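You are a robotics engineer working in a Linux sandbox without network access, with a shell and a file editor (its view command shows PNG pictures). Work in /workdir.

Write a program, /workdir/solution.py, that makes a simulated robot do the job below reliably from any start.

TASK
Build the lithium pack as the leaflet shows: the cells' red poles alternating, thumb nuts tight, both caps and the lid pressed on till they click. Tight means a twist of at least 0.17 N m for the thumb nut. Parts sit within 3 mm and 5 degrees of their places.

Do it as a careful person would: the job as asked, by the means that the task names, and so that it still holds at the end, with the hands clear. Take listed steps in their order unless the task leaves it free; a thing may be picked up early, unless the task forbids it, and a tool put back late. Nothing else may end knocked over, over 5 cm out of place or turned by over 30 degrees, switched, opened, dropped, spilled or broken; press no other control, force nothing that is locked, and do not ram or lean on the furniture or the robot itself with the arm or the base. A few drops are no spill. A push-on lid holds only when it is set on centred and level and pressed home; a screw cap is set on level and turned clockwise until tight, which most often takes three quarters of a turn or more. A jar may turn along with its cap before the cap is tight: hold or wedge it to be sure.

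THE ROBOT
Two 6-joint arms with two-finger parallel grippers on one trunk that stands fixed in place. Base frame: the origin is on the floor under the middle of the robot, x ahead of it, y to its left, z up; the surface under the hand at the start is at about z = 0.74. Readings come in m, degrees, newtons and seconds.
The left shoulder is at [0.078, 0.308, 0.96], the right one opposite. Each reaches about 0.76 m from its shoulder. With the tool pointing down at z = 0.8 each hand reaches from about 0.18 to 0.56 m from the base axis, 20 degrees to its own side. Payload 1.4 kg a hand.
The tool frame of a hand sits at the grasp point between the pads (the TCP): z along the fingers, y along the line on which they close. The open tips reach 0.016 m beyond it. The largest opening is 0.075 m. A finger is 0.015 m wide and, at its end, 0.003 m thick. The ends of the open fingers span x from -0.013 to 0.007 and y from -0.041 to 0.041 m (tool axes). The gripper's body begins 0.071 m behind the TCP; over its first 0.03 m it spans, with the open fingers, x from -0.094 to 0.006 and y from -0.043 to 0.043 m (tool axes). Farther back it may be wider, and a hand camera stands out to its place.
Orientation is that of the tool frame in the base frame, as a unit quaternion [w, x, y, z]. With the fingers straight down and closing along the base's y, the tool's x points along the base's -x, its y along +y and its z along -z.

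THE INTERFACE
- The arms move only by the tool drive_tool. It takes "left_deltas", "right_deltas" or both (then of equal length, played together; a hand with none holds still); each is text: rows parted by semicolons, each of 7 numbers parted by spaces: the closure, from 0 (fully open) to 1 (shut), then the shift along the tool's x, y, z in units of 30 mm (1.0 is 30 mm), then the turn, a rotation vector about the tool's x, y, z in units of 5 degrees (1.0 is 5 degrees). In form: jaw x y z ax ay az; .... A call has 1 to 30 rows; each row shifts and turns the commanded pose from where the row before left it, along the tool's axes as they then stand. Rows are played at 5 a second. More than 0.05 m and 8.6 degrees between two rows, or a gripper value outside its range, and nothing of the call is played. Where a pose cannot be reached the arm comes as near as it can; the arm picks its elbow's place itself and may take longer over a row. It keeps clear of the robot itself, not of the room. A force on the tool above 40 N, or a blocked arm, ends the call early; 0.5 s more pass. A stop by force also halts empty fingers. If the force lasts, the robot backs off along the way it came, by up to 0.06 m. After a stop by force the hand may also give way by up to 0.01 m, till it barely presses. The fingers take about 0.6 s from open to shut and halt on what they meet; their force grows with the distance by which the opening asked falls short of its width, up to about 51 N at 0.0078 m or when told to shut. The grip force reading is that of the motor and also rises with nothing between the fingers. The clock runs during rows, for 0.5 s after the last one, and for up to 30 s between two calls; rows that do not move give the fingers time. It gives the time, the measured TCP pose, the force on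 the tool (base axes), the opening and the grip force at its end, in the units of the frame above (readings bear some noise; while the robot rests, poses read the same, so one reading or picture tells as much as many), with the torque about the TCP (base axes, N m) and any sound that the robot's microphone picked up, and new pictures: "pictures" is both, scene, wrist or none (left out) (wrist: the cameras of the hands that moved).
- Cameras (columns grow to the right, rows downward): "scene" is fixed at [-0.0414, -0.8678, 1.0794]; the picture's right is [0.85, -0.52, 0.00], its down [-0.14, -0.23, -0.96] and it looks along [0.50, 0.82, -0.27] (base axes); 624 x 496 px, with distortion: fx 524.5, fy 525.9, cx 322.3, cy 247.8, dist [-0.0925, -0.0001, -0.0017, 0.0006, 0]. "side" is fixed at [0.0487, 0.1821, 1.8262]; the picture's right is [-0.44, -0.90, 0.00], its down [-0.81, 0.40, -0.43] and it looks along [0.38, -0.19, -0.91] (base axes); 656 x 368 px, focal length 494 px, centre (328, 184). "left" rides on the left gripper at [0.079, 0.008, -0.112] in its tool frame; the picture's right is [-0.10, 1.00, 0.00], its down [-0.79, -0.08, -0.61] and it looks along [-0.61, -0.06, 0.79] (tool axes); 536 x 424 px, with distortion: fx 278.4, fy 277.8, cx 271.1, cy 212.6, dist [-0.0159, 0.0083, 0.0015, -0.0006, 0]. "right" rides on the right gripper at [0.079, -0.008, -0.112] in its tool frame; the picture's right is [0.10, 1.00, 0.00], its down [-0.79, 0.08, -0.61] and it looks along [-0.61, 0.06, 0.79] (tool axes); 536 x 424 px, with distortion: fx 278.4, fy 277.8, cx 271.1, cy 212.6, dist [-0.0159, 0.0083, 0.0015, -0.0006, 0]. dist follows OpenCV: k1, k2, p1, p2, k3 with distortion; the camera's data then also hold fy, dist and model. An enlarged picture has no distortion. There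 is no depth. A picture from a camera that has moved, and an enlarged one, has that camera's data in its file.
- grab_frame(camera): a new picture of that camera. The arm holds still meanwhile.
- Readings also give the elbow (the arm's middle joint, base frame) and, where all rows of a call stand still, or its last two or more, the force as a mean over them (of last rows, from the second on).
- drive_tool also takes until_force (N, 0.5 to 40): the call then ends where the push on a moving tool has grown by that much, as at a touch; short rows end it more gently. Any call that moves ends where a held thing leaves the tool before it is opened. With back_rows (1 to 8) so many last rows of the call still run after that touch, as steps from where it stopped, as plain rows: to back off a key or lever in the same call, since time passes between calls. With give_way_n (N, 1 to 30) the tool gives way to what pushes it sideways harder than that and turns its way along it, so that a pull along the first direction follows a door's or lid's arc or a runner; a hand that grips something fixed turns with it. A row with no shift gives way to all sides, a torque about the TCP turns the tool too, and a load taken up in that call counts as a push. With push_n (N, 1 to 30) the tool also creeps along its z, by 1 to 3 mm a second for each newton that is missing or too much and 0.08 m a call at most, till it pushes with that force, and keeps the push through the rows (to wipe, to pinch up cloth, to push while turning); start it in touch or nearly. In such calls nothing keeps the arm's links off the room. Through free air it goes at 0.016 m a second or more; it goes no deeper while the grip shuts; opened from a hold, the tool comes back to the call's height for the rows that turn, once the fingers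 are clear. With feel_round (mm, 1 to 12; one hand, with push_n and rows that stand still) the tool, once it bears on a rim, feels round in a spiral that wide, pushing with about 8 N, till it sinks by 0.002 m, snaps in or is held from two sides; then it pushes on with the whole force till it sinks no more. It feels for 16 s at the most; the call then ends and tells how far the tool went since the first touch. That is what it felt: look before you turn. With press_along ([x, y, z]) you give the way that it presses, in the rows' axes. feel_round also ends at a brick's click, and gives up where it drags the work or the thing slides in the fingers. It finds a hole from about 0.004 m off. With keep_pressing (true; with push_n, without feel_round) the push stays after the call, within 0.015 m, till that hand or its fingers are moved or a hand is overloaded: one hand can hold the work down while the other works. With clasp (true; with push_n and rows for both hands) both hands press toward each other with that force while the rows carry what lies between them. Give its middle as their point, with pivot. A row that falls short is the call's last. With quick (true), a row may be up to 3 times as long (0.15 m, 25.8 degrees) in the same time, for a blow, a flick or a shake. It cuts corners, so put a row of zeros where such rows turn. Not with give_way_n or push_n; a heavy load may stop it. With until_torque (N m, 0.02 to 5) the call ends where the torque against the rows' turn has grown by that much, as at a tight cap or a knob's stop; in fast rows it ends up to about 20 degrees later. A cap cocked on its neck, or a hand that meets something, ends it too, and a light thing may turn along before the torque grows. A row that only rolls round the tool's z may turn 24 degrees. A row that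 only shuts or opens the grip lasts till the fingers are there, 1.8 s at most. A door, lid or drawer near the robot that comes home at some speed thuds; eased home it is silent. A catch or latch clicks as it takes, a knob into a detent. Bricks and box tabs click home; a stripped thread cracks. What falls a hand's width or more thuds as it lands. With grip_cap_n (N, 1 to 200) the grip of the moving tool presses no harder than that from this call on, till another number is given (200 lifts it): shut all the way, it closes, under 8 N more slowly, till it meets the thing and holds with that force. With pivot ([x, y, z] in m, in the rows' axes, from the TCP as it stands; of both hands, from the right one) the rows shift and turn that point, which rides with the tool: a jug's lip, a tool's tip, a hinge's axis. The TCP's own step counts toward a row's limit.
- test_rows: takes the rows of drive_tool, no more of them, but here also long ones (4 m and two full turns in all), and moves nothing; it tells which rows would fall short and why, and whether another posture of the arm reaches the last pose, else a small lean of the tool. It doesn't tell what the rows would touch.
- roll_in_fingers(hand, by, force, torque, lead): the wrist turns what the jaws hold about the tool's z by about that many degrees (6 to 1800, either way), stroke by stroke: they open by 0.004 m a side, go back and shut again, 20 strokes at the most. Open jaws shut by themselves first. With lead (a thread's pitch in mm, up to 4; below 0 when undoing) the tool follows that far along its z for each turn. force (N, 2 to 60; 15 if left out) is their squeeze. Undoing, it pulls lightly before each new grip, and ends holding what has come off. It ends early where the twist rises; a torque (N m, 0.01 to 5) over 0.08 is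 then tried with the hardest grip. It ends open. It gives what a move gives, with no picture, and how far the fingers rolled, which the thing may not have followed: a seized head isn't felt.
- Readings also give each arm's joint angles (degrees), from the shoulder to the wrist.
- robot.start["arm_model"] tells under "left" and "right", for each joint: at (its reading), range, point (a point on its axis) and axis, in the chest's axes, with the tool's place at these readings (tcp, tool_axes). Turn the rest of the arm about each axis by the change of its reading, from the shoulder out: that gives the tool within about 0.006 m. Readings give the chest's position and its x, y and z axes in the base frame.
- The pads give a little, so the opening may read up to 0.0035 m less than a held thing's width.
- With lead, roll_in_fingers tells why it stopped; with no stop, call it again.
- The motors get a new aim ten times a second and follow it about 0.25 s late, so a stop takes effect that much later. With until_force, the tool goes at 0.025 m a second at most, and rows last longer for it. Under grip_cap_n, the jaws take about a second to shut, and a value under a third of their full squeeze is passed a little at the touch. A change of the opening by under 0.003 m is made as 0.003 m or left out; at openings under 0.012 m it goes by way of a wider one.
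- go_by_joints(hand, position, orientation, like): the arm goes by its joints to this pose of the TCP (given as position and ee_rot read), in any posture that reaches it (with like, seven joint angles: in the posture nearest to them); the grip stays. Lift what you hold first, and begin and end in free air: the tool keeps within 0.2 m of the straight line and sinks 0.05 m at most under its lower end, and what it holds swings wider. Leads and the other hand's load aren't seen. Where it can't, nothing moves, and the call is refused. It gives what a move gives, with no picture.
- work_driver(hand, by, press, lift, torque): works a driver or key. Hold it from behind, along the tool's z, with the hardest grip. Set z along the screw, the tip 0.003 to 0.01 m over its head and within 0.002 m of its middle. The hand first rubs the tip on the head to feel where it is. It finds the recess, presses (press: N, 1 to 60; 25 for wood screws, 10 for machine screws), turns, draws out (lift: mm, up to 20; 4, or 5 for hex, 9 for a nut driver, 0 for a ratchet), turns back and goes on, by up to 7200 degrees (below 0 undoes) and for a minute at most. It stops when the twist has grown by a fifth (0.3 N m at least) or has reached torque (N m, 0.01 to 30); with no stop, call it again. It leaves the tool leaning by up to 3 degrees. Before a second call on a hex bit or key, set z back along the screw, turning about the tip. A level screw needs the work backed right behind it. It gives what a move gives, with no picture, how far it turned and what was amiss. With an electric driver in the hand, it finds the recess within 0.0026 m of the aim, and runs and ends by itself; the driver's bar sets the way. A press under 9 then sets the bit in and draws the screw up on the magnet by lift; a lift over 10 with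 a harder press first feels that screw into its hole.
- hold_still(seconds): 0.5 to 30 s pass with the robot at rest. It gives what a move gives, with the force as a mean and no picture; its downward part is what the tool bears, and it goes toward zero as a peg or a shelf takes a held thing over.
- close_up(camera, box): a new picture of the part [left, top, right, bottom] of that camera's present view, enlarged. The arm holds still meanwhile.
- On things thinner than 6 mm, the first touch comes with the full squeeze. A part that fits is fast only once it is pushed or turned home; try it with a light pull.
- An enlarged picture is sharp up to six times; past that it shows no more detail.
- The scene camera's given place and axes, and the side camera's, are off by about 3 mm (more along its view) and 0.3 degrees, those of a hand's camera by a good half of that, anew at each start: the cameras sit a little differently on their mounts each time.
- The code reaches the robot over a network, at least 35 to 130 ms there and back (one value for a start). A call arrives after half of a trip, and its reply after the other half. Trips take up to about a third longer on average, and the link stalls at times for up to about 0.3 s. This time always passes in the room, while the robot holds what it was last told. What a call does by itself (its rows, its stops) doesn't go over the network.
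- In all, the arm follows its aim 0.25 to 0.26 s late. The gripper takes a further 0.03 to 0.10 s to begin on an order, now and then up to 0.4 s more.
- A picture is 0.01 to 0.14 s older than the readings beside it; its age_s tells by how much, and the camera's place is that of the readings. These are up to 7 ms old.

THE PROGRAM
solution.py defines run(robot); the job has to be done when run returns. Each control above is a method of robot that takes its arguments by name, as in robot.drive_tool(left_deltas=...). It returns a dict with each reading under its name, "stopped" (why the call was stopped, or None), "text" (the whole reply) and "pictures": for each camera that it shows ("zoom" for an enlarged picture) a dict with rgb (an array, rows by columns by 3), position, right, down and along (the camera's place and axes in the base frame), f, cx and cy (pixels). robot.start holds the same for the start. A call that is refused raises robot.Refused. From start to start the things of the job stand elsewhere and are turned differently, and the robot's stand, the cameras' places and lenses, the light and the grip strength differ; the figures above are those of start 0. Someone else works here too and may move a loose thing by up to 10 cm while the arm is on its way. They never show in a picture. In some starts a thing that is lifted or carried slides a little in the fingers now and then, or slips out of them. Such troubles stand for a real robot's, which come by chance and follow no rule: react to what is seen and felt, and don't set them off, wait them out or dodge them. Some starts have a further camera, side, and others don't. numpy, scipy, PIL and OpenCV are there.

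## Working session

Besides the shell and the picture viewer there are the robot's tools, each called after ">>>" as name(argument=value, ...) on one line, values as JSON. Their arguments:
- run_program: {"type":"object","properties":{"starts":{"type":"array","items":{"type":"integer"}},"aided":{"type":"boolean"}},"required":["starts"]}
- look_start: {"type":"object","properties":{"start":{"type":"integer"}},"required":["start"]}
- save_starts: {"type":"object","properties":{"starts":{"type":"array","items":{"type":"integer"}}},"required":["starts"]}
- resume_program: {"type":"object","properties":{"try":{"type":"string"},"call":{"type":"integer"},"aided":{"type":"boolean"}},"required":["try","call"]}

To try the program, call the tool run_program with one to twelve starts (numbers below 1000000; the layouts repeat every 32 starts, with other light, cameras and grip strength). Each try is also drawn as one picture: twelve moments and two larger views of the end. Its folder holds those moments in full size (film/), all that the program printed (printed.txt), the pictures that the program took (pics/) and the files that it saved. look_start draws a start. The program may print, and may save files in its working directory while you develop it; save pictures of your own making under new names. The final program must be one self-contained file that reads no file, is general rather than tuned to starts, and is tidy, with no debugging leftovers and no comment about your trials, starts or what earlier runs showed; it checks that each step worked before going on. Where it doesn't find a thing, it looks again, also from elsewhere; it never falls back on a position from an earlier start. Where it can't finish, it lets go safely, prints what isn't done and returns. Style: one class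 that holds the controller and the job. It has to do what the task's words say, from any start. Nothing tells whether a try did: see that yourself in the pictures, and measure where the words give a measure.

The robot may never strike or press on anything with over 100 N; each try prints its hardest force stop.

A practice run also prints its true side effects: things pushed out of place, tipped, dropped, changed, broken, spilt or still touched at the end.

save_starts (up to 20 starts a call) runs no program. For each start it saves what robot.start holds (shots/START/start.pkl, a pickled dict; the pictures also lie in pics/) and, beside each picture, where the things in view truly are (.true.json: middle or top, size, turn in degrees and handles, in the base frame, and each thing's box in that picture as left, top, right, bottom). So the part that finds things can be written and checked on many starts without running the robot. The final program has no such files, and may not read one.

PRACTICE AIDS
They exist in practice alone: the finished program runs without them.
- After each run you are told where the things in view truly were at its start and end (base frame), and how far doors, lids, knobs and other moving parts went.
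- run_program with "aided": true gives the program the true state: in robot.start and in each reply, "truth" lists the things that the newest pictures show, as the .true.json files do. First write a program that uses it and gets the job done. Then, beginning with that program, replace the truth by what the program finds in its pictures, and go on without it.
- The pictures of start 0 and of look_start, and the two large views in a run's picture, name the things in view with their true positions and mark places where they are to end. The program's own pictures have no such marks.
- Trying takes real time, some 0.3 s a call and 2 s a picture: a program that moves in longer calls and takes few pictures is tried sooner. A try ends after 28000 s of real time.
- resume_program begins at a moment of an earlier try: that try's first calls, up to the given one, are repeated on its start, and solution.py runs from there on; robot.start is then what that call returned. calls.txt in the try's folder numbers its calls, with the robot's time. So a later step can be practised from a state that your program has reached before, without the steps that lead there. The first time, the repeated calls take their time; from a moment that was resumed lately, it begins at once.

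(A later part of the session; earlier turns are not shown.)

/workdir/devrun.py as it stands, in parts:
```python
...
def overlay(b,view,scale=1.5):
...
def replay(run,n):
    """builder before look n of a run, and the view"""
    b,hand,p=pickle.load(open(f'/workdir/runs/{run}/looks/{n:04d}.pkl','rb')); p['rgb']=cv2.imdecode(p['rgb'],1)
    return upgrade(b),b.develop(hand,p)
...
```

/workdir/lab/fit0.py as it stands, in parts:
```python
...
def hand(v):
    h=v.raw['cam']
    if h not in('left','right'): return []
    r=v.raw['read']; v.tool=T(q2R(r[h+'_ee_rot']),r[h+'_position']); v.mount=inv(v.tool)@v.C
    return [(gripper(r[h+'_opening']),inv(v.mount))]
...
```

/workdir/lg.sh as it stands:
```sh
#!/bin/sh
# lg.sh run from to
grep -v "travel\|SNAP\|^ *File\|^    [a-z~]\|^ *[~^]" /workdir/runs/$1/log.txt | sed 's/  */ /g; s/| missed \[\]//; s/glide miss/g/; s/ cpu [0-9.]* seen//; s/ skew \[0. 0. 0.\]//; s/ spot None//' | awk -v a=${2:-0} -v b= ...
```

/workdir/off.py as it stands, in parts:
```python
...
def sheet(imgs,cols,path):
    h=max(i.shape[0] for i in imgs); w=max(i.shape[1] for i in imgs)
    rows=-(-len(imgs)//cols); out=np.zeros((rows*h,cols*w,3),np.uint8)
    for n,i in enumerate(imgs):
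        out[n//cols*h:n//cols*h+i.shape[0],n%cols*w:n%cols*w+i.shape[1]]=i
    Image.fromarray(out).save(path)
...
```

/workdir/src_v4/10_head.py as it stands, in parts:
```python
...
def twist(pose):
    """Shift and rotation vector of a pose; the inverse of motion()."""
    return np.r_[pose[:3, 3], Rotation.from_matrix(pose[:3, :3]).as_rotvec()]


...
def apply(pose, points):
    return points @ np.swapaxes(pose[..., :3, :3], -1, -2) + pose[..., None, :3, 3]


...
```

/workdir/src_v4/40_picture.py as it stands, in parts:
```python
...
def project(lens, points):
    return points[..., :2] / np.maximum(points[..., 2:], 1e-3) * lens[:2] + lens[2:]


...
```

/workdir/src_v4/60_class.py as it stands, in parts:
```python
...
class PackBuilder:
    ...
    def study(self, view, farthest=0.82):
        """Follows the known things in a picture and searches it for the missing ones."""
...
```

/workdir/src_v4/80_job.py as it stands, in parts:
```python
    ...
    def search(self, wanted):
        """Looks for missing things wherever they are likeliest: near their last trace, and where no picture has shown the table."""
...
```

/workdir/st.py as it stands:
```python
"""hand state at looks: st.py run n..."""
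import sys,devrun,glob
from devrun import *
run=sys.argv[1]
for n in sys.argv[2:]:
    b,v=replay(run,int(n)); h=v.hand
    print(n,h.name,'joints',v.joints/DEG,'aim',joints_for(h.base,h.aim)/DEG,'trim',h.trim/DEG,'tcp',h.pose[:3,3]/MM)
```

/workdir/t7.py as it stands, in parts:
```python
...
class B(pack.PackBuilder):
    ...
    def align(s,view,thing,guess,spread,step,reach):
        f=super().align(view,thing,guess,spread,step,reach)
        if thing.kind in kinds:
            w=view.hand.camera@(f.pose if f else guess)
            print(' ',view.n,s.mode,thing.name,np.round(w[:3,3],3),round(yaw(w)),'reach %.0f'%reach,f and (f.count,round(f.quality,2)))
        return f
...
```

View /workdir/tmp/a.png

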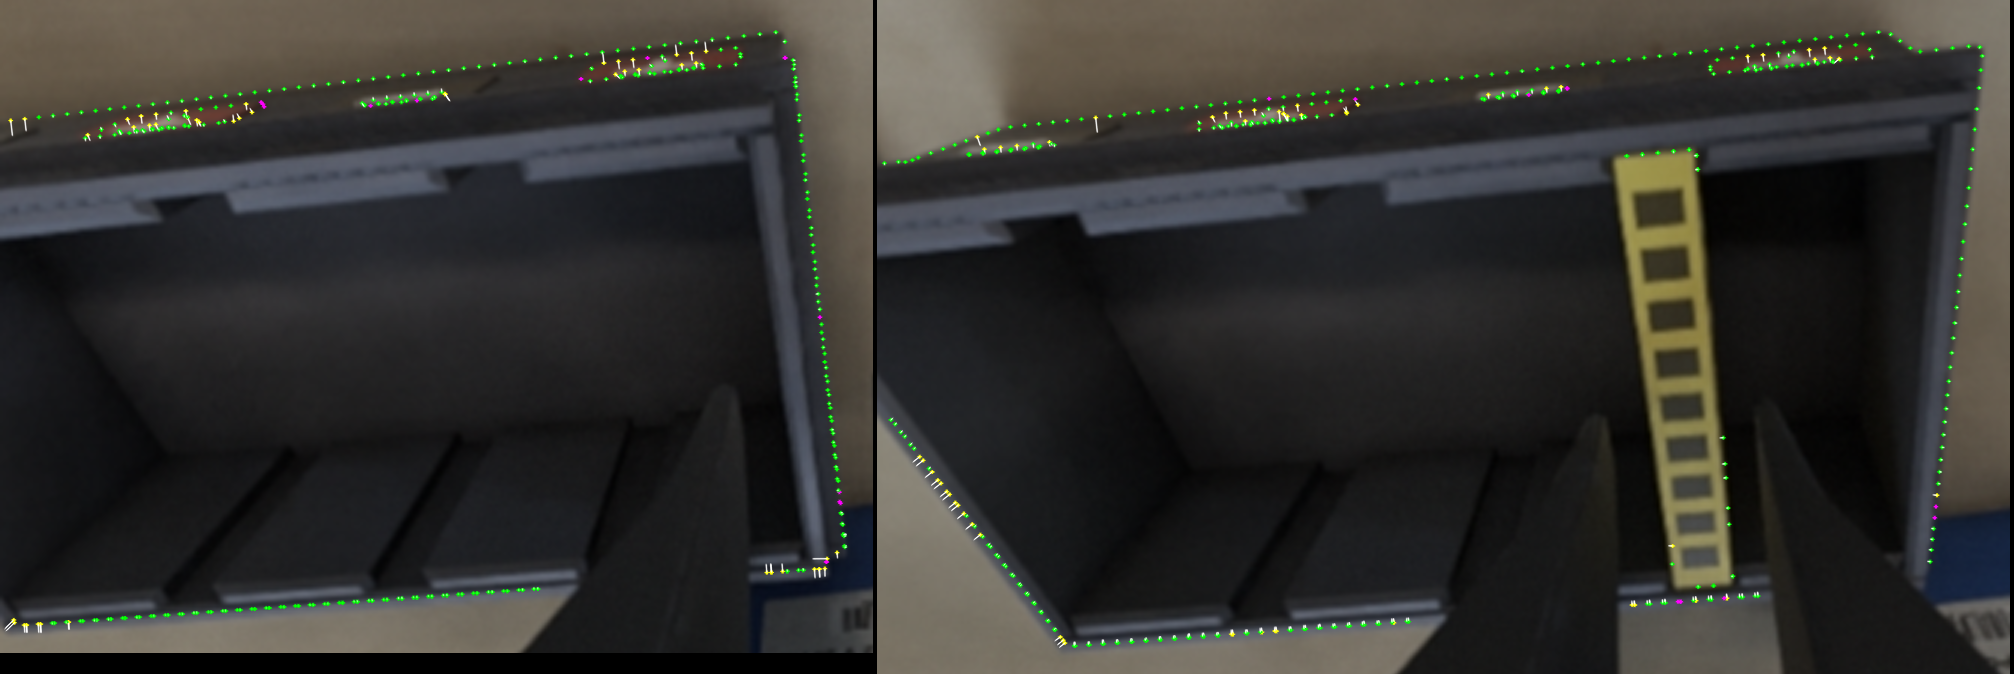

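```bash
cd /workdir && cat > t63.py <<'E'
"""replay whole study with prints: RUN n.."""
from off import *
import devrun
from devrun import replay, overlay, U
run=sys.argv[1]; ims=[]
for n in map(int,sys.argv[2:]):
    b,v=replay(run,n); orig=b.align; oc=b.correct
    def al(view,thing,guess,spread,step,reach):
        f=orig(view,thing,guess,spread,step,reach); print(n,thing.name,'reach %.0f'%reach,'step',step/U,None if f is None else (int(f.count),round(float(f.quality),2),round(float(f.weakest),2)),None if f is None else twist(inv(guess)@f.pose)/U); return f
    def co(rows,fit):
        p=v.hand.camera.copy(); oc(rows,fit); print('     camera moved',twist(inv(p)@v.hand.camera)/U)
    b.align=al; b.correct=co
    b.study(v); print([t.name for t in v.seen])
    ims.append(overlay(b,v))
cv2.imwrite('tmp/a.png',np.hstack(ims)[:,:,::-1])
E
python3 t63.py 035_start18 44 148
```

```text
44 nut 17 reach 4 step [0. 0. 0. 0. 0. 0.] (31, 0.97, 0.94) [ 0.7 -0.8  1.9 -0.1 -0.2 -0. ]
     camera moved [ 0.1 -0.4  0.2  0.2  0.1  0. ]
44 cell 5 reach 3 step [0. 0. 0. 0. 0. 0.] (127, 0.76, 0.7) [ 0.5  0.5 -0.  -0.   0.  -0.2]
     camera moved [-0.   0.2  0.2 -0.  -0.   0. ]
44 cell 4 reach 3 step [0. 0. 0. 0. 0. 0.] (171, 0.83, 0.78) [ 0.1  0.4 -0.4  0.1 -0.  -0.1]
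     camera moved [ 0.   0.1 -0.2  0.   0.  -0. ]
44 cell 2 reach 2 step [0. 0. 0. 0. 0. 0.] None None
44 case 0 reach 9 step [-3.4 -2.3 -0.4  0.7  0.4 -1.2] (374, 0.59, 0.18) [ 0.7  0.2 -0.   0.1  0.1  0.1]
44 case 0 reach 9 step [-5.2 22.4 -0.2  0.1  0.2 -0.1] (334, 0.28, 0.12) [ 0.4 25.4  0.1 -0.1  0.1  0.3]
['nut 17', 'cell 5', 'cell 4']
148 nut 17 reach 4 step [0. 0. 0. 0. 0. 0.] (36, 0.97, 0.96) [ 0.5  0.5  0.1  0.  -0.   0.1]
     camera moved [-0.  -0.1 -0.1  0.  -0.   0. ]
148 spacer 7 reach 6 step [0. 0. 0. 0. 0. 0.] (187, 1.0, 1.0) [-0.3  0.3 -0.  -0.   0.3 -0. ]
     camera moved [ 0.  0. -0. -0.  0.  0.]
148 cell 5 reach 3 step [0. 0. 0. 0. 0. 0.] (46, 0.87, 0.85) [ 0.3 -0.2 -0.  -0.   0.  -0.1]
     camera moved [-0.1 -0.   0.1 -0.  -0.   0. ]
148 cell 4 reach 3 step [0. 0. 0. 0. 0. 0.] (46, 0.98, 0.97) [-0.3  0.4  0.1  0.  -0.  -0. ]
     camera moved [-0.2 -0.1  0.   0.   0.  -0. ]
148 cell 2 reach 2 step [0. 0. 0. 0. 0. 0.] (24, 1.0, 1.0) [-0.2  0.1  0.   0.   0.   0. ]
     camera moved [ 0.1 -0.  -0.   0.  -0.   0. ]
148 case 0 reach 4 step [0. 0. 0. 0. 0. 0.] (419, 0.58, 0.11) [-0.3 -0.1 -0.1  0.   0.   0. ]
148 case 0 reach 9 step [ 4.4 -3.8 -0.  -0.  -0.2 -1.2] (416, 0.61, 0.28) [-0.4 -0.1 -0.2  0.   0.  -0. ]
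['nut 17', 'spacer 7', 'cell 5', 'cell 4', 'cell 2']
```

```bash
cd /workdir && python3 ev.py 035_start22 | cut -c1-150 | head -90
```

```text
== 035_start22
395 [insert l nut 13 t0] nut [0.1 2.6 7.6] tilt 0.5 RIM
403 [insert l nut 13 t0] nut [-1. 1.5 7.6] tilt 0.4 RIM
419 [insert l nut 13 t0] nut [1. 0.7 7.5] tilt 0.6 RIM
431 [insert l nut 13 t0] nut [0.2 3.2 7.4] tilt 0.6 RIM
503 [take r nut 14 t0] things have moved round the nut
534 [insert l nut 14 t0] nut [0.1 2.3 7.7] tilt 1.2 RIM
657 [insert l nut 16 t0] nut [0.4 0.3 7.8] tilt 0.7 RIM
676 [insert l nut 16 t0] nut [0.9 0.9 7.3] tilt 0.6 RIM
698 [insert l nut 16 t0] nut [1.4 0.9 7.6] tilt 0.5 RIM
706 [insert l nut 16 t0] nut [0.5 3.1 7.3] tilt 0.6 RIM
1079 [insert l red cap 19 t0] red cap [ 1.2 2.1 12.2] tilt 0.8 RIM
1099 [insert l red cap 19 t0] red cap [-0.3 2.4 12.8] tilt 0.6 RIM
1112 [insert l red cap 19 t0] red cap [-0.5 -0.4 12.6] tilt 1.0 RIM
1133 [insert l red cap 19 t0] red cap [ 0.6 1.2 13.1] tilt 0.4 RIM
1151 [insert l red cap 19 t0] red cap [-3.2 -1. 13.1] tilt 0.7 RIM
1176 [insert l red cap 19 t0] the left hand does not line up on the red cap
1178 [set_down l red cap 19 t0] None ['heard: pop']
1220 [fasten l red cap at (-75, -25) tNone] INSPECT red cap at (-75, -25) [ 7.9 -1.6 0.8] False False
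1223 [take l red cap 19 t10] things have moved round the red cap
1230 [take l red cap 19 t10] the red cap is not where it should be
1234 [take l red cap 19 t0] the red cap is not where it should be
1238 [take l red cap 19 t10] the red cap is not where it should be
1278 [take l red cap 19 t10] slide [-2.5, -0.3, 2.8, 0.0, -0.2, -0.0]
1292 [fasten l red cap at (-75, -25) tNone] None ['heard: thud'] +
1295 [fasten l red cap at (-75, -25) tNone] the red cap is not where it should be
1295 [fasten l red cap at (-75, -25) tNone] INSPECT red cap at (-75, -25) [ 7.4 -4.5 0. ] False False
1299 [take l red cap 19 t10] the red cap is not where it should be
1303 [take l red cap 19 t0] the red cap is not where it should be
1311 [take l red cap 19 t-20] the red cap is not where it should be
```

```bash
cd /workdir && ./lg.sh 035_start22 1060 1222 150 | grep -v " line_up\| bear" | sed 's/look left .* in hand/look/' | awk '$1<1085 || $1>1150' | cut -c1-130; cd runs/035_start22/ov; ls | awk -F. '$1>=1060 && $1<=1225' | tr '\n' ' '
```

```text
1060 1717.2 look [ 1.9 -0. -1.3 0. 0.1 -0. ]
1061 1718.7 g [-0.9 0.4 -2.4] [ 0.3 0.2 -0. ] F [ 1.1 -1.2 0.5] z 123.0
1062 1719.6 g [-1.3 0.7 -1.3] [ 0.4 0.2 -0. ] F [-0.5 0. -0.6] z 124.1
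1063 1720.4 g [ 0.6 -0.6 -0.2] [-0.2 -0.1 0.3] F [-4.1 2. -1.5] z 125.2
1064 1721.3 g [-0.8 0.1 -0.2] [ 0.2 -0.1 0.3] F [-3.7 1.7 -1.4] z 125.2
1065 1722.2 g [-0.3 -0.4 -0.2] [ 0.1 -0.2 0.1] F [-0.7 0. -0.3] z 125.2
1066 1722.2 look [ 2.1 -0. -1.4 0. -0.1 0. ]
1067 1723.6 g [1.4 0.1 0.2] [-0.3 -0. -0.2] F [ 2.7 -1. -0.4] z 125.6
1068 1724.4 g [-0.3 1.4 0.1] [-0. 0.1 -0.1] F [-0.7 0.7 -0.3] z 125.5
1069 1725.3 g [-0.1 1.2 0.1] [-0. 0.1 -0.1] F [-5.7 2.7 -1.2] z 125.4
1070 1726.2 g [0.7 0.1 1.2] [-0.2 0.1 -0.2] F [-1. 0.6 -0.4] z 126.6
1071 1727.0 g [ 0.9 -0.3 1.3] [-0.3 0.1 0.1] F [ 4.3 -1.3 0.4] z 126.7
1072 1727.0 look [ 2.2 -0. -1.5 0. -0.2 -0. ]
1073 1728.3 g [-0.5 0.7 0.2] [ 0.2 -0.1 0.1] F [-0.6 1. -0.1] z 125.6
1074 1729.2 g [-0.6 0.5 0.8] [0. 0.4 0.1] F [-1.2 1.8 -0.2] z 126.2
1075 1730.1 g [-0.4 -1.3 -0.8] [-0.3 -0.1 0.2] F [-3.7 1.6 0.2] z 124.6
1076 1731.0 g [-1. -0.7 -0.7] [-0.1 -0.1 0.2] F [-1.5 -0.3 -0.8] z 124.7
1077 1731.9 g [-0.5 -0.1 -0.7] [-0. -0.1 0.2] F [-0.2 -1.2 -0.3] z 124.7
1078 1731.9 look [ 2.4 -0. -1.7 0. -0.3 -0. ]
1079 1734.2 g [ 1.6 -1.8 16.2] [-0.6 -0.4 0. ] F [ 2.4 -1.9 9.2] z 121.6
1079 1734.2 LANDED red cap [ 1.2 2.1 12.2] tilt 0.8 RIM
1080 1734.2 look [ 2.4 -0.1 -1.9 0. -0.3 -0. ]
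1081 1735.8 g [ 1.7 -0.1 -2.4] [-1.1 0.3 0.1] F [-0.5 -1.4 1.8] z 122.9
1082 1736.6 g [ 1.5 -0.4 -2.5] [-0.4 0.3 0. ] F [-1.5 0.6 1.9] z 122.9
1083 1737.5 g [ 1.2 -0.6 -2.5] [-0.3 0.2 0. ] F [-1.5 1.3 1.9] z 122.9
1084 1738.3 g [-0.1 0.9 -2.5] [0.6 0.1 0.1] F [-6.2 3.9 1.1] z 122.9
1151 1794.5 g [ 0.1 2.3 17. ] [-0.5 0.5 -0.3] F [ 2.2 -5.2 9.9] z 122.4
1151 1794.5 LANDED red cap [-3.2 -1. 13.1] tilt 0.7 RIM
1152 1794.5 look [ 3. -0.1 -2.6 -0. -1. -0. ]
1153 1796.0 ! drive_tool {} None ['heard: snap']
1153 1796.0 g [ 0.9 4. -11.1] [-0.5 0.9 0.1] F [ 1.9 0.1 -2.3] z 114.3
1154 1796.9 g [ 0.1 3.9 -10.6] [0.3 0.8 0. ] F [-2.8 3.3 -6.3] z 114.8
1155 1797.7 g [ -1.4 3.1 -10.1] [ 1.4 -0. -0.2] F [ -3.4 5.7 -10.3] z 115.2
1156 1798.7 g [-1.1 3.3 -9.3] [ 1.2 0. -0.4] F [ 4.4 1.5 -9.8] z 116.0
1157 1799.6 g [-2.5 4.2 -8.4] [ 1.5 0. -0.5] F [ 1.6 2.9 -13. ] z 116.9
1158 1799.6 look [ 3. -0.1 -2.6 -0.1 -1. -0. ]
1159 1801.5 g [-0.2 5.2 -8.6] [ 1.4 0.7 -0.5] F [ 6. 2. -11.3] z 116.7
1160 1802.3 g [-4.5 5. -8.5] [ 1.8 0.8 -0.3] F [ 1.4 4.3 -13.3] z 116.8
1161 1803.2 g [-6.4 4.9 -8.5] [ 2.2 0.7 -0.2] F [ 1.5 3.6 -14.2] z 116.9
1162 1804.1 g [-6.4 4.7 -8.2] [ 2.2 0.7 -0.1] F [ -0.3 4.1 -15.3] z 117.2
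1163 1805.0 g [-6.6 4.2 -8.2] [2.2 0.7 0.1] F [ 2.2 3.1 -13.9] z 117.2
1164 1805.0 look [ 3. -0.1 -2.5 -0.1 -1. -0. ]
1165 1807.0 g [-1.2 4.9 -8.3] [1.7 0.6 0.1] F [ 5.9 1.9 -12.6] z 117.1
1166 1807.8 g [-3.5 4.1 -8. ] [ 1.8 0.9 -0.1] F [ 6. 3.2 -13.1] z 117.4
1167 1808.7 g [-6.3 4.7 -8.4] [ 2. 0.9 -0.4] F [ -1.2 6.2 -13.4] z 117.0
1168 1809.6 g [-6.9 4.5 -8.4] [ 2.2 0.9 -0.1] F [ 3.8 2.1 -12.2] z 117.0
1169 1810.4 g [-7.2 4.2 -8.4] [ 2.2 0.7 -0.1] F [ 1.8 2.2 -12.6] z 117.0
1170 1810.4 look [ 3. -0.1 -2.5 -0.1 -1. -0. ]
1171 1812.4 g [ 1.1 5.6 -7.8] [1.3 0.7 0. ] F [ 10.8 -1.8 -11.9] z 117.6
1172 1813.3 g [-0.1 4.5 -7.8] [ 1.2 1.1 -0. ] F [ 4.8 4. -11.9] z 117.6
1173 1814.1 g [-4.2 4.2 -7.9] [ 1.9 1. -0.4] F [ 4.4 4.9 -12.6] z 117.6
1174 1815.0 g [-5.9 4.2 -8.4] [ 1.9 0.8 -0.3] F [ -4.4 9.1 -14. ] z 117.0
1175 1815.9 g [-6.3 4.1 -8.3] [2. 0.7 0.1] F [ -1.2 6.2 -13.1] z 117.2
1176 1815.9 look [ 3. -0.1 -2.5 -0.1 -1. -0. ]
1176 1815.9 TROUBLE the left hand does not line up on the red cap
1176 1815.9 recover
1176 1815.9 empty left
1177 1818.2 set_down [left red cap 19 tilt 0 g1 cost 6.2 spot [0.274, 0.15]] True
1178 1823.9 ! drive_tool {} None ['heard: pop']
1179 1823.9 look [ 3. -0.1 -2.4 -0.1 -1. -0. ]
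1180 1825.9 g [-0.5 0.5 -1. ] [-0. 0.1 -0.1] F [-0.3 1.4 1.2] z 5.0
1181 1827.2 g [0.2 1.4 7.7] [-0.2 0.4 -0.2] F [-2.3 1.4 12.3] z 3.7
1181 1827.2 release left 
1183 1829.1 jaws 32.0 -> 31.8 0.0
1183 1829.1 withdraw left red cap 19
1184 1830.3 g [-1.6 1.6 -4.2] [0.4 0.3 0.1] F [ 0.7 -1.4 -1.6] z 47.5
1185 1830.3 look left redcap19 | missed ['cell 5', 'nut 13'] 
1185 1830.3 forget red cap 19
1185 1830.3 search 
1185 1830.3 look_at 
1187 1834.6 jaws 75.0 -> 74.9 0.1
1189 1834.6 forget red cap 19
1189 1834.6 look left nut16 nut14 redcap19 | missed ['cell 5', 'nut 13', 'nut 15'] 
1189 1834.6 fill red cap at (-75, -25)
1189 1834.6 take [left red cap 19 tilt 10 g2 cost 0.8]
1190 1837.7 jaws 32.0 -> 32.2 0.1
1192 1843.4 look left redcap19 | missed ['cell 5', 'nut 13', 'nut 15'] 
1193 1845.0 g [-0.2 -0.3 -1.1] [ 0.1 -0.1 0.1] F [0.7 0.7 1.4] z 44.0
1194 1845.0 look left redcap19 | missed ['cell 5', 'nut 13', 'nut 15'] 
1195 1846.7 g [ 0.5 0.1 -1.6] [ 0.1 -0.2 0.1] F [-0.3 0. 1.3] z 23.4
1196 1846.7 look left redcap19 | missed ['cell 5', 'nut 13', 'nut 15'] 
1197 1848.1 jaws 0.0 -> 20.6 56.3
1197 1848.1 lift left 0.026
1198 1849.4 g [-1.5 1.6 -4. ] [-0.5 -0.2 -0.2] F [ 2.1 -1.8 -3.4] z 24.0
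1199 1849.4 look [ 0.6 -0.1 -2.1 -0.1 0.5 0. ]
1199 1849.4 insert [left red cap 19 tilt 10 g2 cost 0.8] red cap at (-75, -25)
1201 1853.7 look [ 0.7 -0.2 -2.3 -0. 0.3 0. ]
1202 1856.2 g [ 1.5 -0.5 -0.3] [-0.1 0.1 -0.1] F [-5.6 2.7 -2.1] z 125.1
1203 1857.1 g [ 1.2 -0.7 -0.3] [ 0. 0.1 -0.1] F [ 0.6 -1.6 0.2] z 125.1
1204 1858.0 g [-0.8 0.5 -1.6] [-0.1 0.3 0. ] F [ 2.3 -0.7 0.2] z 123.8
1205 1858.8 g [-0.9 0.6 -0.7] [-0. 0.1 0. ] F [ 4.7 -2.3 0.1] z 124.7
1206 1859.7 g [-0.8 0.9 -1. ] [-0.1 0.2 0. ] F [-0.9 0.5 0.4] z 124.4
1207 1859.7 look [ 0.8 -0.2 -2.3 -0. 0.2 0. ]
1208 1861.9 g [-0.3 0.1 -0. ] [-0. 0.1 0.2] F [-4.4 2.4 -1.9] z 125.4
1209 1861.9 look [ 0.8 -0.1 -2.3 -0. 0.1 
1210 1865.2 g [ 2. -1. 5.5] [ 0.4 -0.6 -0. ] F [ 0.7 -0.6 3.6] z 110.9
1210 1865.2 LANDED red cap [0.2 2.2 1.4] tilt 0.7 in
1211 1866.1 g [ 2.2 -0.9 4.5] [ 0.3 -0.6 -0.1] F [-1.5 0.6 1.4] z 110.9
1211 1866.1 fasten left red cap at (-75, -25)
1216 1872.3 release left case 0
1218 1876.0 jaws 32.0 -> 32.2 0.1
1218 1876.0 withdraw left red cap 19
1219 1877.5 g [-1.5 0.7 -5.6] [-0.4 0.6 0.2] F [ 5.3 -3.3 -0.2] z 146.1
1220 1877.5 look left blackcap20 redcap19 nut16 nut15 nut14 nut13 bar11 rack1 | missed ['cell 5', 'nut 17'] 
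1220 1877.5 INSPECT red cap at (-75, -25) [ 7.9 -1.6 0.8] False False
1220 1877.5 fill red cap at (-75, -25)
1220 1877.5 take [left red cap 19 tilt 10 g2 cost 1.9]
1221 1880.0 jaws 32.0 -> 32.2 0.1
1060.jpg 1066.jpg 1072.jpg 1078.jpg 1080.jpg 1086.jpg 1092.jpg 1094.jpg 1098.jpg 1100.jpg 1106.jpg 1111.jpg 1113.jpg 1119.jpg 1125.jpg 1130.jpg 1132.jpg 1134.jpg 1140.jpg 1146.jpg 1148.jpg 1150.jpg 1152.jpg 1158.jpg 1164.jpg 1170.jpg 1176.jpg 1179.jpg 1185.jpg 1189.jpg 1192.jpg 1194.jpg 1196.jpg 1199.jpg 1201.jpg 1207.jpg 1209.jpg 1220.jpg 1223.jpg 
```

```bash
cd /workdir && cat > t64.py <<'E'
"""crops round the fingertips with overlay: RUN n.. (state after study)"""
from off import *
import devrun
from devrun import replay
run=sys.argv[1]; ims=[]
for n in map(int,sys.argv[2:]):
    b,v=replay(run,n); b.study(v); s=4
    im=devrun.overlay(b,v,s)
    c=(project(v.lens,apply(inv(v.hand.camera)@v.hand.pose,np.array([[0,0,0.016]])))[0]*s).astype(int)
    im=im[max(c[1]-230,0):c[1]+190,c[0]-260:c[0]+260].copy(); cv2.putText(im,str(n),(5,20),0,0.7,(255,255,255),2); ims.append(im)
sheet(ims,3,'tmp/a.png')
E
python3 t64.py 035_start22 1060 1078 1080 1152 1158 1199 1209 1220 1223
```

```text
(no output)
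```

View /workdir/tmp/a.png

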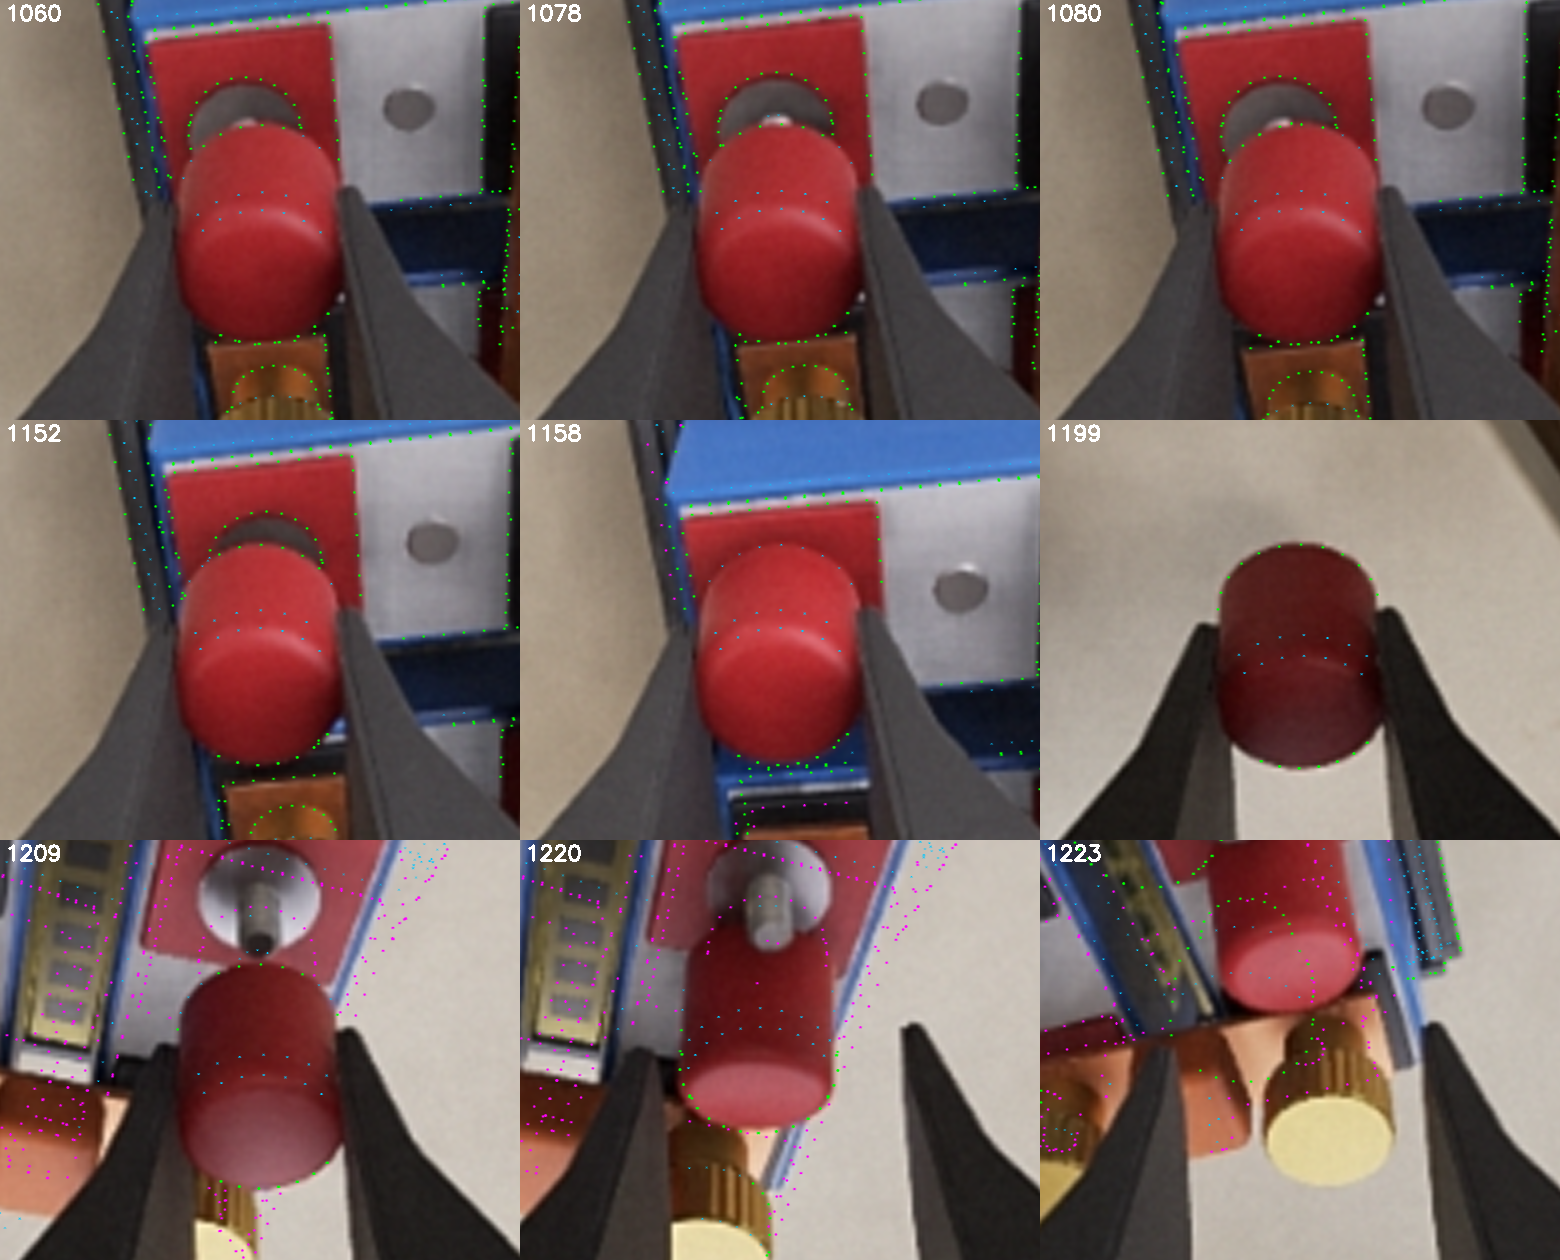

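```bash
cd /workdir && cat > t65.py <<'E'
"""first landing of each insertion: est height, in-hand offset"""
import sys,re,glob,numpy as np
runs=sys.argv[1:]
for kind in('nut','cap','bar','lid'):
  print('=====',kind)
  for run in runs:
    out=[]; cur=None; inh=None
    for l in open(f'/workdir/runs/{run}/log.txt'):
        w=l.split()
        if len(w)<3: continue
        if w[2]=='insert':
            m=re.search(r'\[(left|right) (.*?) tilt (-?\d+)',l); cur=[m[1][0]+m[3]] if kind in m[2] else None
            if cur: out.append(cur)
        elif w[2]=='look' and 'in hand' in l: inh=np.array(l.split('in hand')[1].strip(' []\n').split(),float)
        elif w[2]=='LANDED' and cur:
            v=np.array(re.search(r'\[(.*?)\]',l)[1].split(),float)
            if len(cur)==1: cur.append('(%.1f,%.1f,%.0f)'%(inh[0],inh[2],inh[4]))
            cur.append(('R' if 'RIM' in l else 'i')+'%.1f'%v[2])
    print(run[4:],' | '.join(' '.join(c[:6]) for c in out))
E
python3 t65.py $(cd runs; ls -d 028* 035*)
```

```text
===== nut
start10 l0 (0.2,-0.4,1) i2.4 | r0 (-0.2,-0.3,-1) i2.8 | r0 (0.8,-0.1,-0) i2.6 | r0 (0.6,-0.8,-1) R7.2 i2.6 | r0 (1.2,-0.8,-0) i2.7 | r0 (-0.8,1.0,-0) i2.4
start11 
start12 r0 (-0.3,0.2,-0) i1.9 | l0 (0.2,1.1,1) i2.6 | l0 | l0 (-0.1,-0.6,1) i3.1 | l0 (-1.3,-0.3,0) i3.2 | l0 (-0.4,-0.9,1) i3.2
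start13 r0 (-0.8,-0.1,1) i2.7 | r0 (-0.2,0.1,0) i3.0 | r0 (-0.7,-0.8,1) i3.0 | r0 (0.1,-0.6,1) i3.2 | r0 (-0.3,-0.7,1) i2.5 | l0 (0.0,-1.0,1) i3.3
start14 r0 (-0.3,-1.5,0) i2.7 | r0 (0.9,0.1,0) i2.0 | l0 (-0.3,-2.4,0) i2.7 | r0 (-1.0,-0.8,1) i2.8 | r0 (-0.3,-0.0,1) i2.8 | r0 (0.1,-0.0,-0) R7.3 i2.2
start15 r0 (0.4,-0.5,0) i2.3 | r0 (0.3,-0.9,0) i2.9 | r0 (-0.6,1.5,1) i2.3 | r0 (0.1,0.3,0) i3.1 | r0 (0.0,-0.1,0) i2.3 | r0 (0.1,2.3,1) i2.3
start8 l0 (0.3,0.6,1) i2.9 | r0 (-1.4,-0.9,0) i2.7 | r0 (0.4,-0.2,1) i3.4 | r0 (-0.9,1.6,-0) i2.3 | r0 (0.3,0.0,1) i2.4 | r0 (-1.0,0.1,1) i2.3
start9 l0 (-0.3,-1.3,1) i2.6 | r0 (-0.0,0.8,0) i1.8 | r0 (0.6,-0.4,-0) i2.3 | r0 (0.9,0.8,0) i2.4 | l0 (-0.2,-0.5,1) R6.9 i2.0 | r0 (0.6,-3.1,0) R6.3 i2.0
start16 r0 (-0.9,-0.5,0) i2.7 | r0 (-0.9,0.4,1) i2.8 | r0 (-0.6,-0.7,1) R7.7 R7.5 i3.0 | r0 (-0.9,-0.9,0) i2.5 | r0 (-0.0,0.1,-0) i2.1 | r0 (1.1,-0.3,-0) i2.6
start17 l0 (-0.4,-1.3,0) i3.0 | l0 (-0.0,0.4,1) i2.3 | r0 (-0.3,-0.7,-0) i2.4 | r0 (-1.1,0.5,0) R6.5 i1.7 | r0 (0.8,-0.5,0) R7.3 i2.7 | r0 (-1.1,1.0,0) R7.1 i2.3
start18 
start19 l0 (-0.0,-0.1,0) R7.9 i2.8 | l0 (0.1,-1.2,1) i3.5 | r0 (-1.0,0.9,0) i2.6 | r0 (-0.4,0.5,0) i2.5 | r0 (0.1,-1.0,0) i2.8 | r0 (0.5,0.4,0) i2.4
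start20 r0 (-0.6,-1.1,-0) R7.1 i2.8 | r0 (-0.9,-0.9,-0) i2.3 | r0 (-1.3,-1.0,0) i2.3 | r0 (-0.2,1.7,0) i2.5 | r0 (-0.8,-0.4,0) i3.0 | r0 (-0.0,0.1,0) i2.8
start21 r0 (-0.3,-0.2,1) i2.8 | r0 (0.5,1.2,1) i2.3 | r0 (0.3,-0.6,1) R6.9 i2.7 | r0 (-1.7,0.6,1) i2.9 | r0 (-0.2,-0.5,1) i3.3 | r0 (-0.2,0.7,0) i2.6
start22 l0 (-0.5,0.8,1) R7.6 R7.6 R7.5 R7.4 | l0 (-0.3,0.7,2) R7.7 i2.7 | l0 (-1.4,0.2,1) R7.8 R7.3 R7.6 R7.3 | r0 (-0.8,-0.5,1) i1.5 | l0 (0.1,2.0,1) i2.1 | r0 (0.0,-0.8,0) i1.6
start23 l0 (-0.4,-0.0,0) i2.5 | r0 (-0.5,-0.5,0) i2.5 | r0 (-0.2,0.2,-0) i2.0 | r0 (-0.6,0.6,0) i2.1 | r0 (-0.5,1.1,0) i2.0 | r0 (0.3,-1.6,-1) R6.9 i2.1
===== cap
start10 r0 (-0.7,-0.8,0) i1.5 | r0 (0.3,-0.6,0) i1.4
start11 
start12 
start13 r0 (0.6,-1.0,0) i1.5 | r0 (-1.1,-0.1,1) i1.8
start14 r0 (0.8,-0.5,0) i1.4 | r0 (0.7,-0.6,0) i1.5
start15 r0 (0.6,0.1,0) i1.4 | r0 (0.2,-1.3,0) i1.5
start8 r0 (0.6,0.6,1) i2.0 | r0 (0.3,0.6,0) i1.3
start9 r0 (0.6,0.0,0) i1.2 | r0 (0.7,-1.2,-1) i1.3
start16 r0 (-0.1,-1.1,1) R11.0 i2.4
start17 r0 (-0.5,-1.4,1) i1.6 | r0 (-0.1,-0.1,-0) i0.9
start18 
start19 r0 (-0.1,-1.8,0) i2.3 | r0 (-0.3,-2.9,0) i1.9
start20 r0 (0.3,0.7,0) i1.8 | r0 (0.9,0.3,-0) i1.3
start21 r0 (0.5,0.2,0) i1.5 | r0 (0.4,-0.2,0) i1.4
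start22 l0 (2.4,-1.7,-0) R12.2 R12.8 R12.6 R13.1 | l10 (0.8,-2.3,0) i1.4 | l10 (-2.8,3.1,1) i4.4
start23 r0 (0.2,0.2,-0) i2.2 | r0 (0.2,-0.1,-0) R9.4 i1.6
===== bar
start10 r0 (0.0,0.2,0) i-1.0 | r10 (0.3,0.2,0) i-1.1 | r10 (0.3,0.4,-0) i-0.5
start11 
start12 r10 (-0.6,0.8,0) i-1.0 | r20 (-0.2,1.5,1) i-0.7 | r20 (0.3,-0.4,0) i0.3
start13 r0 (-0.4,0.1,0) i-0.5 | r0 (-1.2,0.4,-0) i-0.9 | r0 (0.2,0.3,0) R8.9 i-0.3
start14 r0 (-0.6,-0.2,-0) i-0.8 | r0 (-1.1,-0.4,0) i-0.6 | r0 (1.0,0.3,0) i-0.9
start15 r0 (-0.5,0.8,0) i-0.1 | r0 (-0.8,-0.5,0) i-0.2 | r30 (-0.5,0.1,0) i0.2
start8 r10 (-0.5,-0.2,-0) i1.1 | r0 (-0.9,0.1,-0) i-1.1 | r0 (-1.0,0.9,0) i-1.1
start9 r10 (0.2,2.5,0) i-1.5 | r0 (-0.1,0.5,0) i-1.3 | r30 (0.2,0.2,-0) i0.1
start16 r0 (-0.4,1.4,0) i1.1 | r0 (0.2,0.5,0) i-0.6 | r0 (0.0,0.1,0) i-0.9
start17 r10 (1.0,1.2,0) i-1.1 | r0 (0.8,-0.3,0) i-0.9 | r20 (0.4,0.4,0) i0.2
start18 
start19 r20 (-0.3,0.5,1) i0.6 | r0 (-0.5,-0.0,-0) i-0.6 | r10 (-0.5,0.2,0) R9.4 i-0.6
start20 r0 (-0.2,0.2,-0) i-0.7 | r30 (0.5,-0.4,-0) i0.3 | r0 (-0.5,-0.5,-0) i-1.0
start21 r0 (-0.7,0.2,-0) i-0.2 | r0 (-1.1,0.8,-0) i0.6 | r20 (-0.6,1.2,0) i-0.9
start22 l0 (-0.5,-0.8,0) i-0.2 | r0 (-1.3,-0.2,0) i-0.5 | r20 (-0.5,0.5,0) i-1.0
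start23 r10 (0.4,1.6,0) i-0.5 | r0 (-0.3,0.8,-0) i-0.9 | r30 (0.0,0.1,0) i-0.0
===== lid
start10 r30 (-0.9,-0.5,0) i1.6
start11 
start12 
start13 r10 (-0.1,-2.1,-0) i1.7
start14 r20 (-0.8,-0.3,-0) i1.2
start15 r10 (0.0,-1.0,-0) i1.2
start8 r20 (-0.2,-0.4,-1) i1.4
start9 
start16 
start17 r20 (-1.1,-1.4,-0) R9.9 i1.6
start18 
start19 r20 (0.2,0.1,-0) R9.7 i2.8
start20 r10 (0.6,-0.7,-0) i1.8
start21 r10 (0.9,-0.3,-0) i1.9
start22 
start23 r10 (0.3,-1.2,-0) i1.6
```

```bash
cd /workdir && ./lg.sh 035_start22 380 445 150 | grep -v " line_up\| bear\|jaws" | sed 's/look left .* in hand/look/' | cut -c1-100; python3 st.py 035_start22 394 2>&1 | tail -3
```

```text
 380 555.0 g [ 0.3 -1.1 0.2] [-0. 0. -0.3] F [-1. 1.3 0.9] z 45.6
 381 555.0 look left nut17 nut14 nut13 cell4  
 382 556.6 g [-0.6 0.7 0.4] [ 0.1 0.1 -0.1] F [-3.6 7.1 1.3] z 30.8
 383 556.6 look left nut13 cell4  
 384 558.0 lift left 0.021
 385 559.3 g [-2.7 3.8 -6.8] [0.2 0.8 0.1] F [ 1.1 -0.8 -2.2] z 13.0
 386 559.3 look [-0.2 -0.1 0.7 0. 0.2 0. ]
 386 559.3 insert [left nut 13 tilt 0 g1 cost 0.3] nut at (-75, 25)
 388 565.4 look [-0.3 -0.1 0.7 0. 0.5 0. ]
 389 565.4 look [-0.4 -0.1 0.8 0. 0.8 0. ]
 390 567.9 g [-1.8 -0.3 -1.6] [-0. 0.2 -0.1] F [ 6.9 -4.4 0.1] z 124.1
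 391 568.8 g [-1.4 1.4 -2. ] [ 0.1 0.3 -0.1] F [-0.9 0.6 -1.7] z 123.7
 392 569.7 g [ 0.3 -1.1 1.6] [-0. -0.2 0.5] F [ 7. -3.6 1. ] z 127.3
 393 570.6 g [ 0. -0.1 0.7] [ 0. -0.1 0.1] F [ 0. 1.1 -0.8] z 126.4
 394 570.6 look [-0.5 -0.2 0.8 0. 1. 0. ]
 395 572.7 g [ 2.4 -1.1 11.6] [-0.5 -0.2 -0.1] F [ 3.3 -3.1 6.5] z 119.3
 395 572.7 LANDED nut [0.1 2.6 7.6] tilt 0.5 RIM
 396 572.7 look [-0.6 -0.2 0.9 -0. 1.1 0. ]
 397 574.2 g [ 0.7 0. -5.4] [-0.6 -0. -0.1] F [-2.1 0.3 -0.6] z 120.2
 398 575.1 g [-1. 1.5 -3.3] [-0.3 0.1 -0.1] F [-2.1 1.8 -0.7] z 122.3
 399 575.9 g [-0.6 1.5 -2.4] [ 0.4 0.1 -0.1] F [-1.8 0.9 -0.7] z 123.3
 400 577.0 g [0.6 0.5 0.1] [ 0.1 -0. -0.1] F [ 4.9 -3.1 1.2] z 125.8
 401 577.9 g [-0.4 1. -1. ] [ 0.4 0.1 -0. ] F [ 6. -3.6 1.2] z 124.7
 402 577.9 look [-0.7 -0.2 0.9 -0. 1.3 0. ]
 403 580.0 g [ 1.7 0.4 11.6] [-0.4 -0. -0.1] F [ 1.6 -3. 6.1] z 119.2
 403 580.0 LANDED nut [-1. 1.5 7.6] tilt 0.4 RIM
 404 580.0 look [-0.7 -0.2 1. -0. 1.4 0. ]
 405 581.5 g [-0.1 1.5 -5.3] [ 0.1 0.2 -0.2] F [-2.7 2.8 -0.3] z 120.3
 406 582.4 g [ 0.2 0.6 -4.1] [ 0.1 0.3 -0.1] F [-1.5 1.1 -0.4] z 121.6
 407 583.5 g [-0.6 -0.2 -3.3] [0.3 0. 0.2] F [ 7.2 -4.3 1.2] z 122.4
 408 584.4 g [-0.9 -0.1 -2.5] [ 0.4 0.1 -0. ] F [-0.5 0.7 -1. ] z 123.2
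 409 585.2 g [ 0.8 -1.3 -0.4] [-0.2 -0.2 -0. ] F [ 2.6 -1.1 -0.1] z 125.2
 410 585.2 look [-0.8 -0.2 1. -0. 1.5 0. ]
 411 586.7 g [-0.3 -0.4 -0.8] [-0.2 0.1 0. ] F [-0.2 1. 0.3] z 124.8
 412 586.7 look [-0.8 -0.2 1. -0. 1.6 0. ]
 413 588.0 g [-0.3 0. 0.2] [-0.2 0.2 0.1] F [ 2.5 -1.4 0.1] z 125.8
 414 588.0 look [-0.9 -0.2 1.1 -0. 1.6 0. ]
 415 589.5 g [-1. 0.5 -0.4] [-0. 0.1 0.1] F [ 1.4 -0.9 -0.3] z 125.3
 416 590.4 g [-0.8 0.9 -0.2] [-0. 0.3 0.1] F [ 0. -0.6 -1. ] z 125.4
 417 591.2 g [0.2 0.2 1.9] [-0.2 0.2 0.1] F [-2.1 0.6 -0.7] z 127.5
 418 591.2 look [-0.9 -0.2 1.1 -0. 1.7 0. ]
 419 593.4 g [ 1.5 -1.5 11.5] [-0.6 -0.2 0.2] F [ 2.1 -0.8 5. ] z 119.1
 419 593.4 LANDED nut [1. 0.7 7.5] tilt 0.6 RIM
 420 593.4 look [-1. -0.2 1.1 -0. 1.8 0. ]
 421 594.9 g [-1.5 1.4 -4.1] [-0.2 -0. 0.1] F [-2.6 0.3 -0.8] z 121.5
 422 595.8 g [ 1. 0.6 -1.4] [-0.1 0.3 -0.2] F [-2.9 1.9 -0.1] z 124.2
 423 596.6 g [ 0.3 0.2 -1.3] [ 0.2 -0.1 -0.1] F [-1. 0.1 0.3] z 124.3
 424 596.6 look [-1. -0.3 1.2 -0. 1.9 0. ]
 425 597.9 g [-0.9 0.7 -2.4] [ 0.2 -0.1 -0.1] F [ 0.7 -1.4 -1. ] z 123.2
 426 598.8 g [-0.4 1.8 -2. ] [ 0.1 0.3 -0.1] F [-3.2 2.3 -1.7] z 123.6
 427 599.7 g [0.6 0.9 0.9] [-0. 0.1 -0.1] F [-2.8 1.7 -2.6] z 126.5
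 428 600.5 g [0.5 0.8 0.9] [-0.1 0. -0.1] F [-0.2 0.5 -0.7] z 126.5
 429 601.4 g [0.4 0.6 0.9] [-0.1 0. -0.1] F [-1. 1.1 0.6] z 126.5
 430 601.4 look [-1. -0.3 1.2 -0. 1.9 0. ]
 431 603.5 g [ 2.3 -0.3 11.4] [-0.6 0. 0. ] F [ 4.4 -2.3 6.8] z 119.0
 431 603.5 LANDED nut [0.2 3.2 7.4] tilt 0.6 RIM
 432 603.5 look [-1.1 -0.3 1.2 -0. 2. 0. ]
 433 605.2 g [-0.2 -1. -5.7] [-0.2 -0.2 0.2] F [-6.2 3.4 -0.8] z 119.8
 434 606.1 g [-1.4 -0.2 -2.7] [0.1 0. 0.2] F [-2. 0.9 -0.8] z 122.8
 435 606.9 g [-1.4 -0.2 -1.2] [0.1 0. 0.2] F [-2. 0.5 -0.8] z 124.4
 436 607.8 g [-0.2 -0.9 0.2] [-0. -0. 0.2] F [ 4.4 -2.6 0. ] z 125.8
 437 608.7 g [ 0. -0.9 -0.1] [-0. -0. -0.1] F [-0.2 -0.2 -1.3] z 125.5
 438 608.7 look [-1.1 -0.3 1.3 -0.1 2. 0. ]
 439 610.1 g [-0. 0.9 -1. ] [ 0.1 0.1 -0.3] F [ 4.3 -2.9 0.3] z 124.5
 440 611.0 g [ 0.5 0.5 -0.9] [0.1 0. 0.2] F [ 5.6 -4.5 0.6] z 124.6
 441 611.9 g [ 0.4 0.7 -1.1] [0.1 0.1 0.1] F [ 1.2 -1.1 -0.6] z 124.4
 442 612.7 g [-0. 0.9 -0.7] [ 0.1 0.1 -0.1] F [ 7.3 -4.6 1. ] z 124.8
 443 613.6 g [-0.5 1.1 -0.9] [ 0.1 0.1 -0.2] F [ 1.7 -1.5 -0.9] z 124.6
 444 613.6 look [-1.1 -0.3 1.3 -0.1 2.1 0. ]
 445 615.7 g [-0.4 -0.2 7. ] [-0.1 -0. -0.3] F [ 2.3 -1.8 2.8] z 114.6
 445 615.7 LANDED nut [-0.8 -0.6 3. ] tilt 0.1 in
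394 left joints [-32.2  36.6 -16.2 -24.5  -4.9 -62.3] aim [-32.   36.3 -15.8 -24.7  -4.5 -62.3] trim [ 0.3 -0.  -0.4  0.2  0.  -0.2] tcp [435.1 100.2 898.2]
```

```bash
cd /workdir && ls runs/035_start22/ov | awk -F. '$1>=385 && $1<=445' | tr '\n' ' '; python3 t64.py 035_start22 $(ls runs/035_start22/ov | awk -F. '$1>=392 && $1<=440 {print $1+0}' | head -9)
```

```text
0386.jpg 0388.jpg 0389.jpg 0394.jpg 0396.jpg 0402.jpg 0404.jpg 0410.jpg 0412.jpg 0414.jpg 0418.jpg 0420.jpg 0424.jpg 0430.jpg 0432.jpg 0438.jpg 0444.jpg 
```

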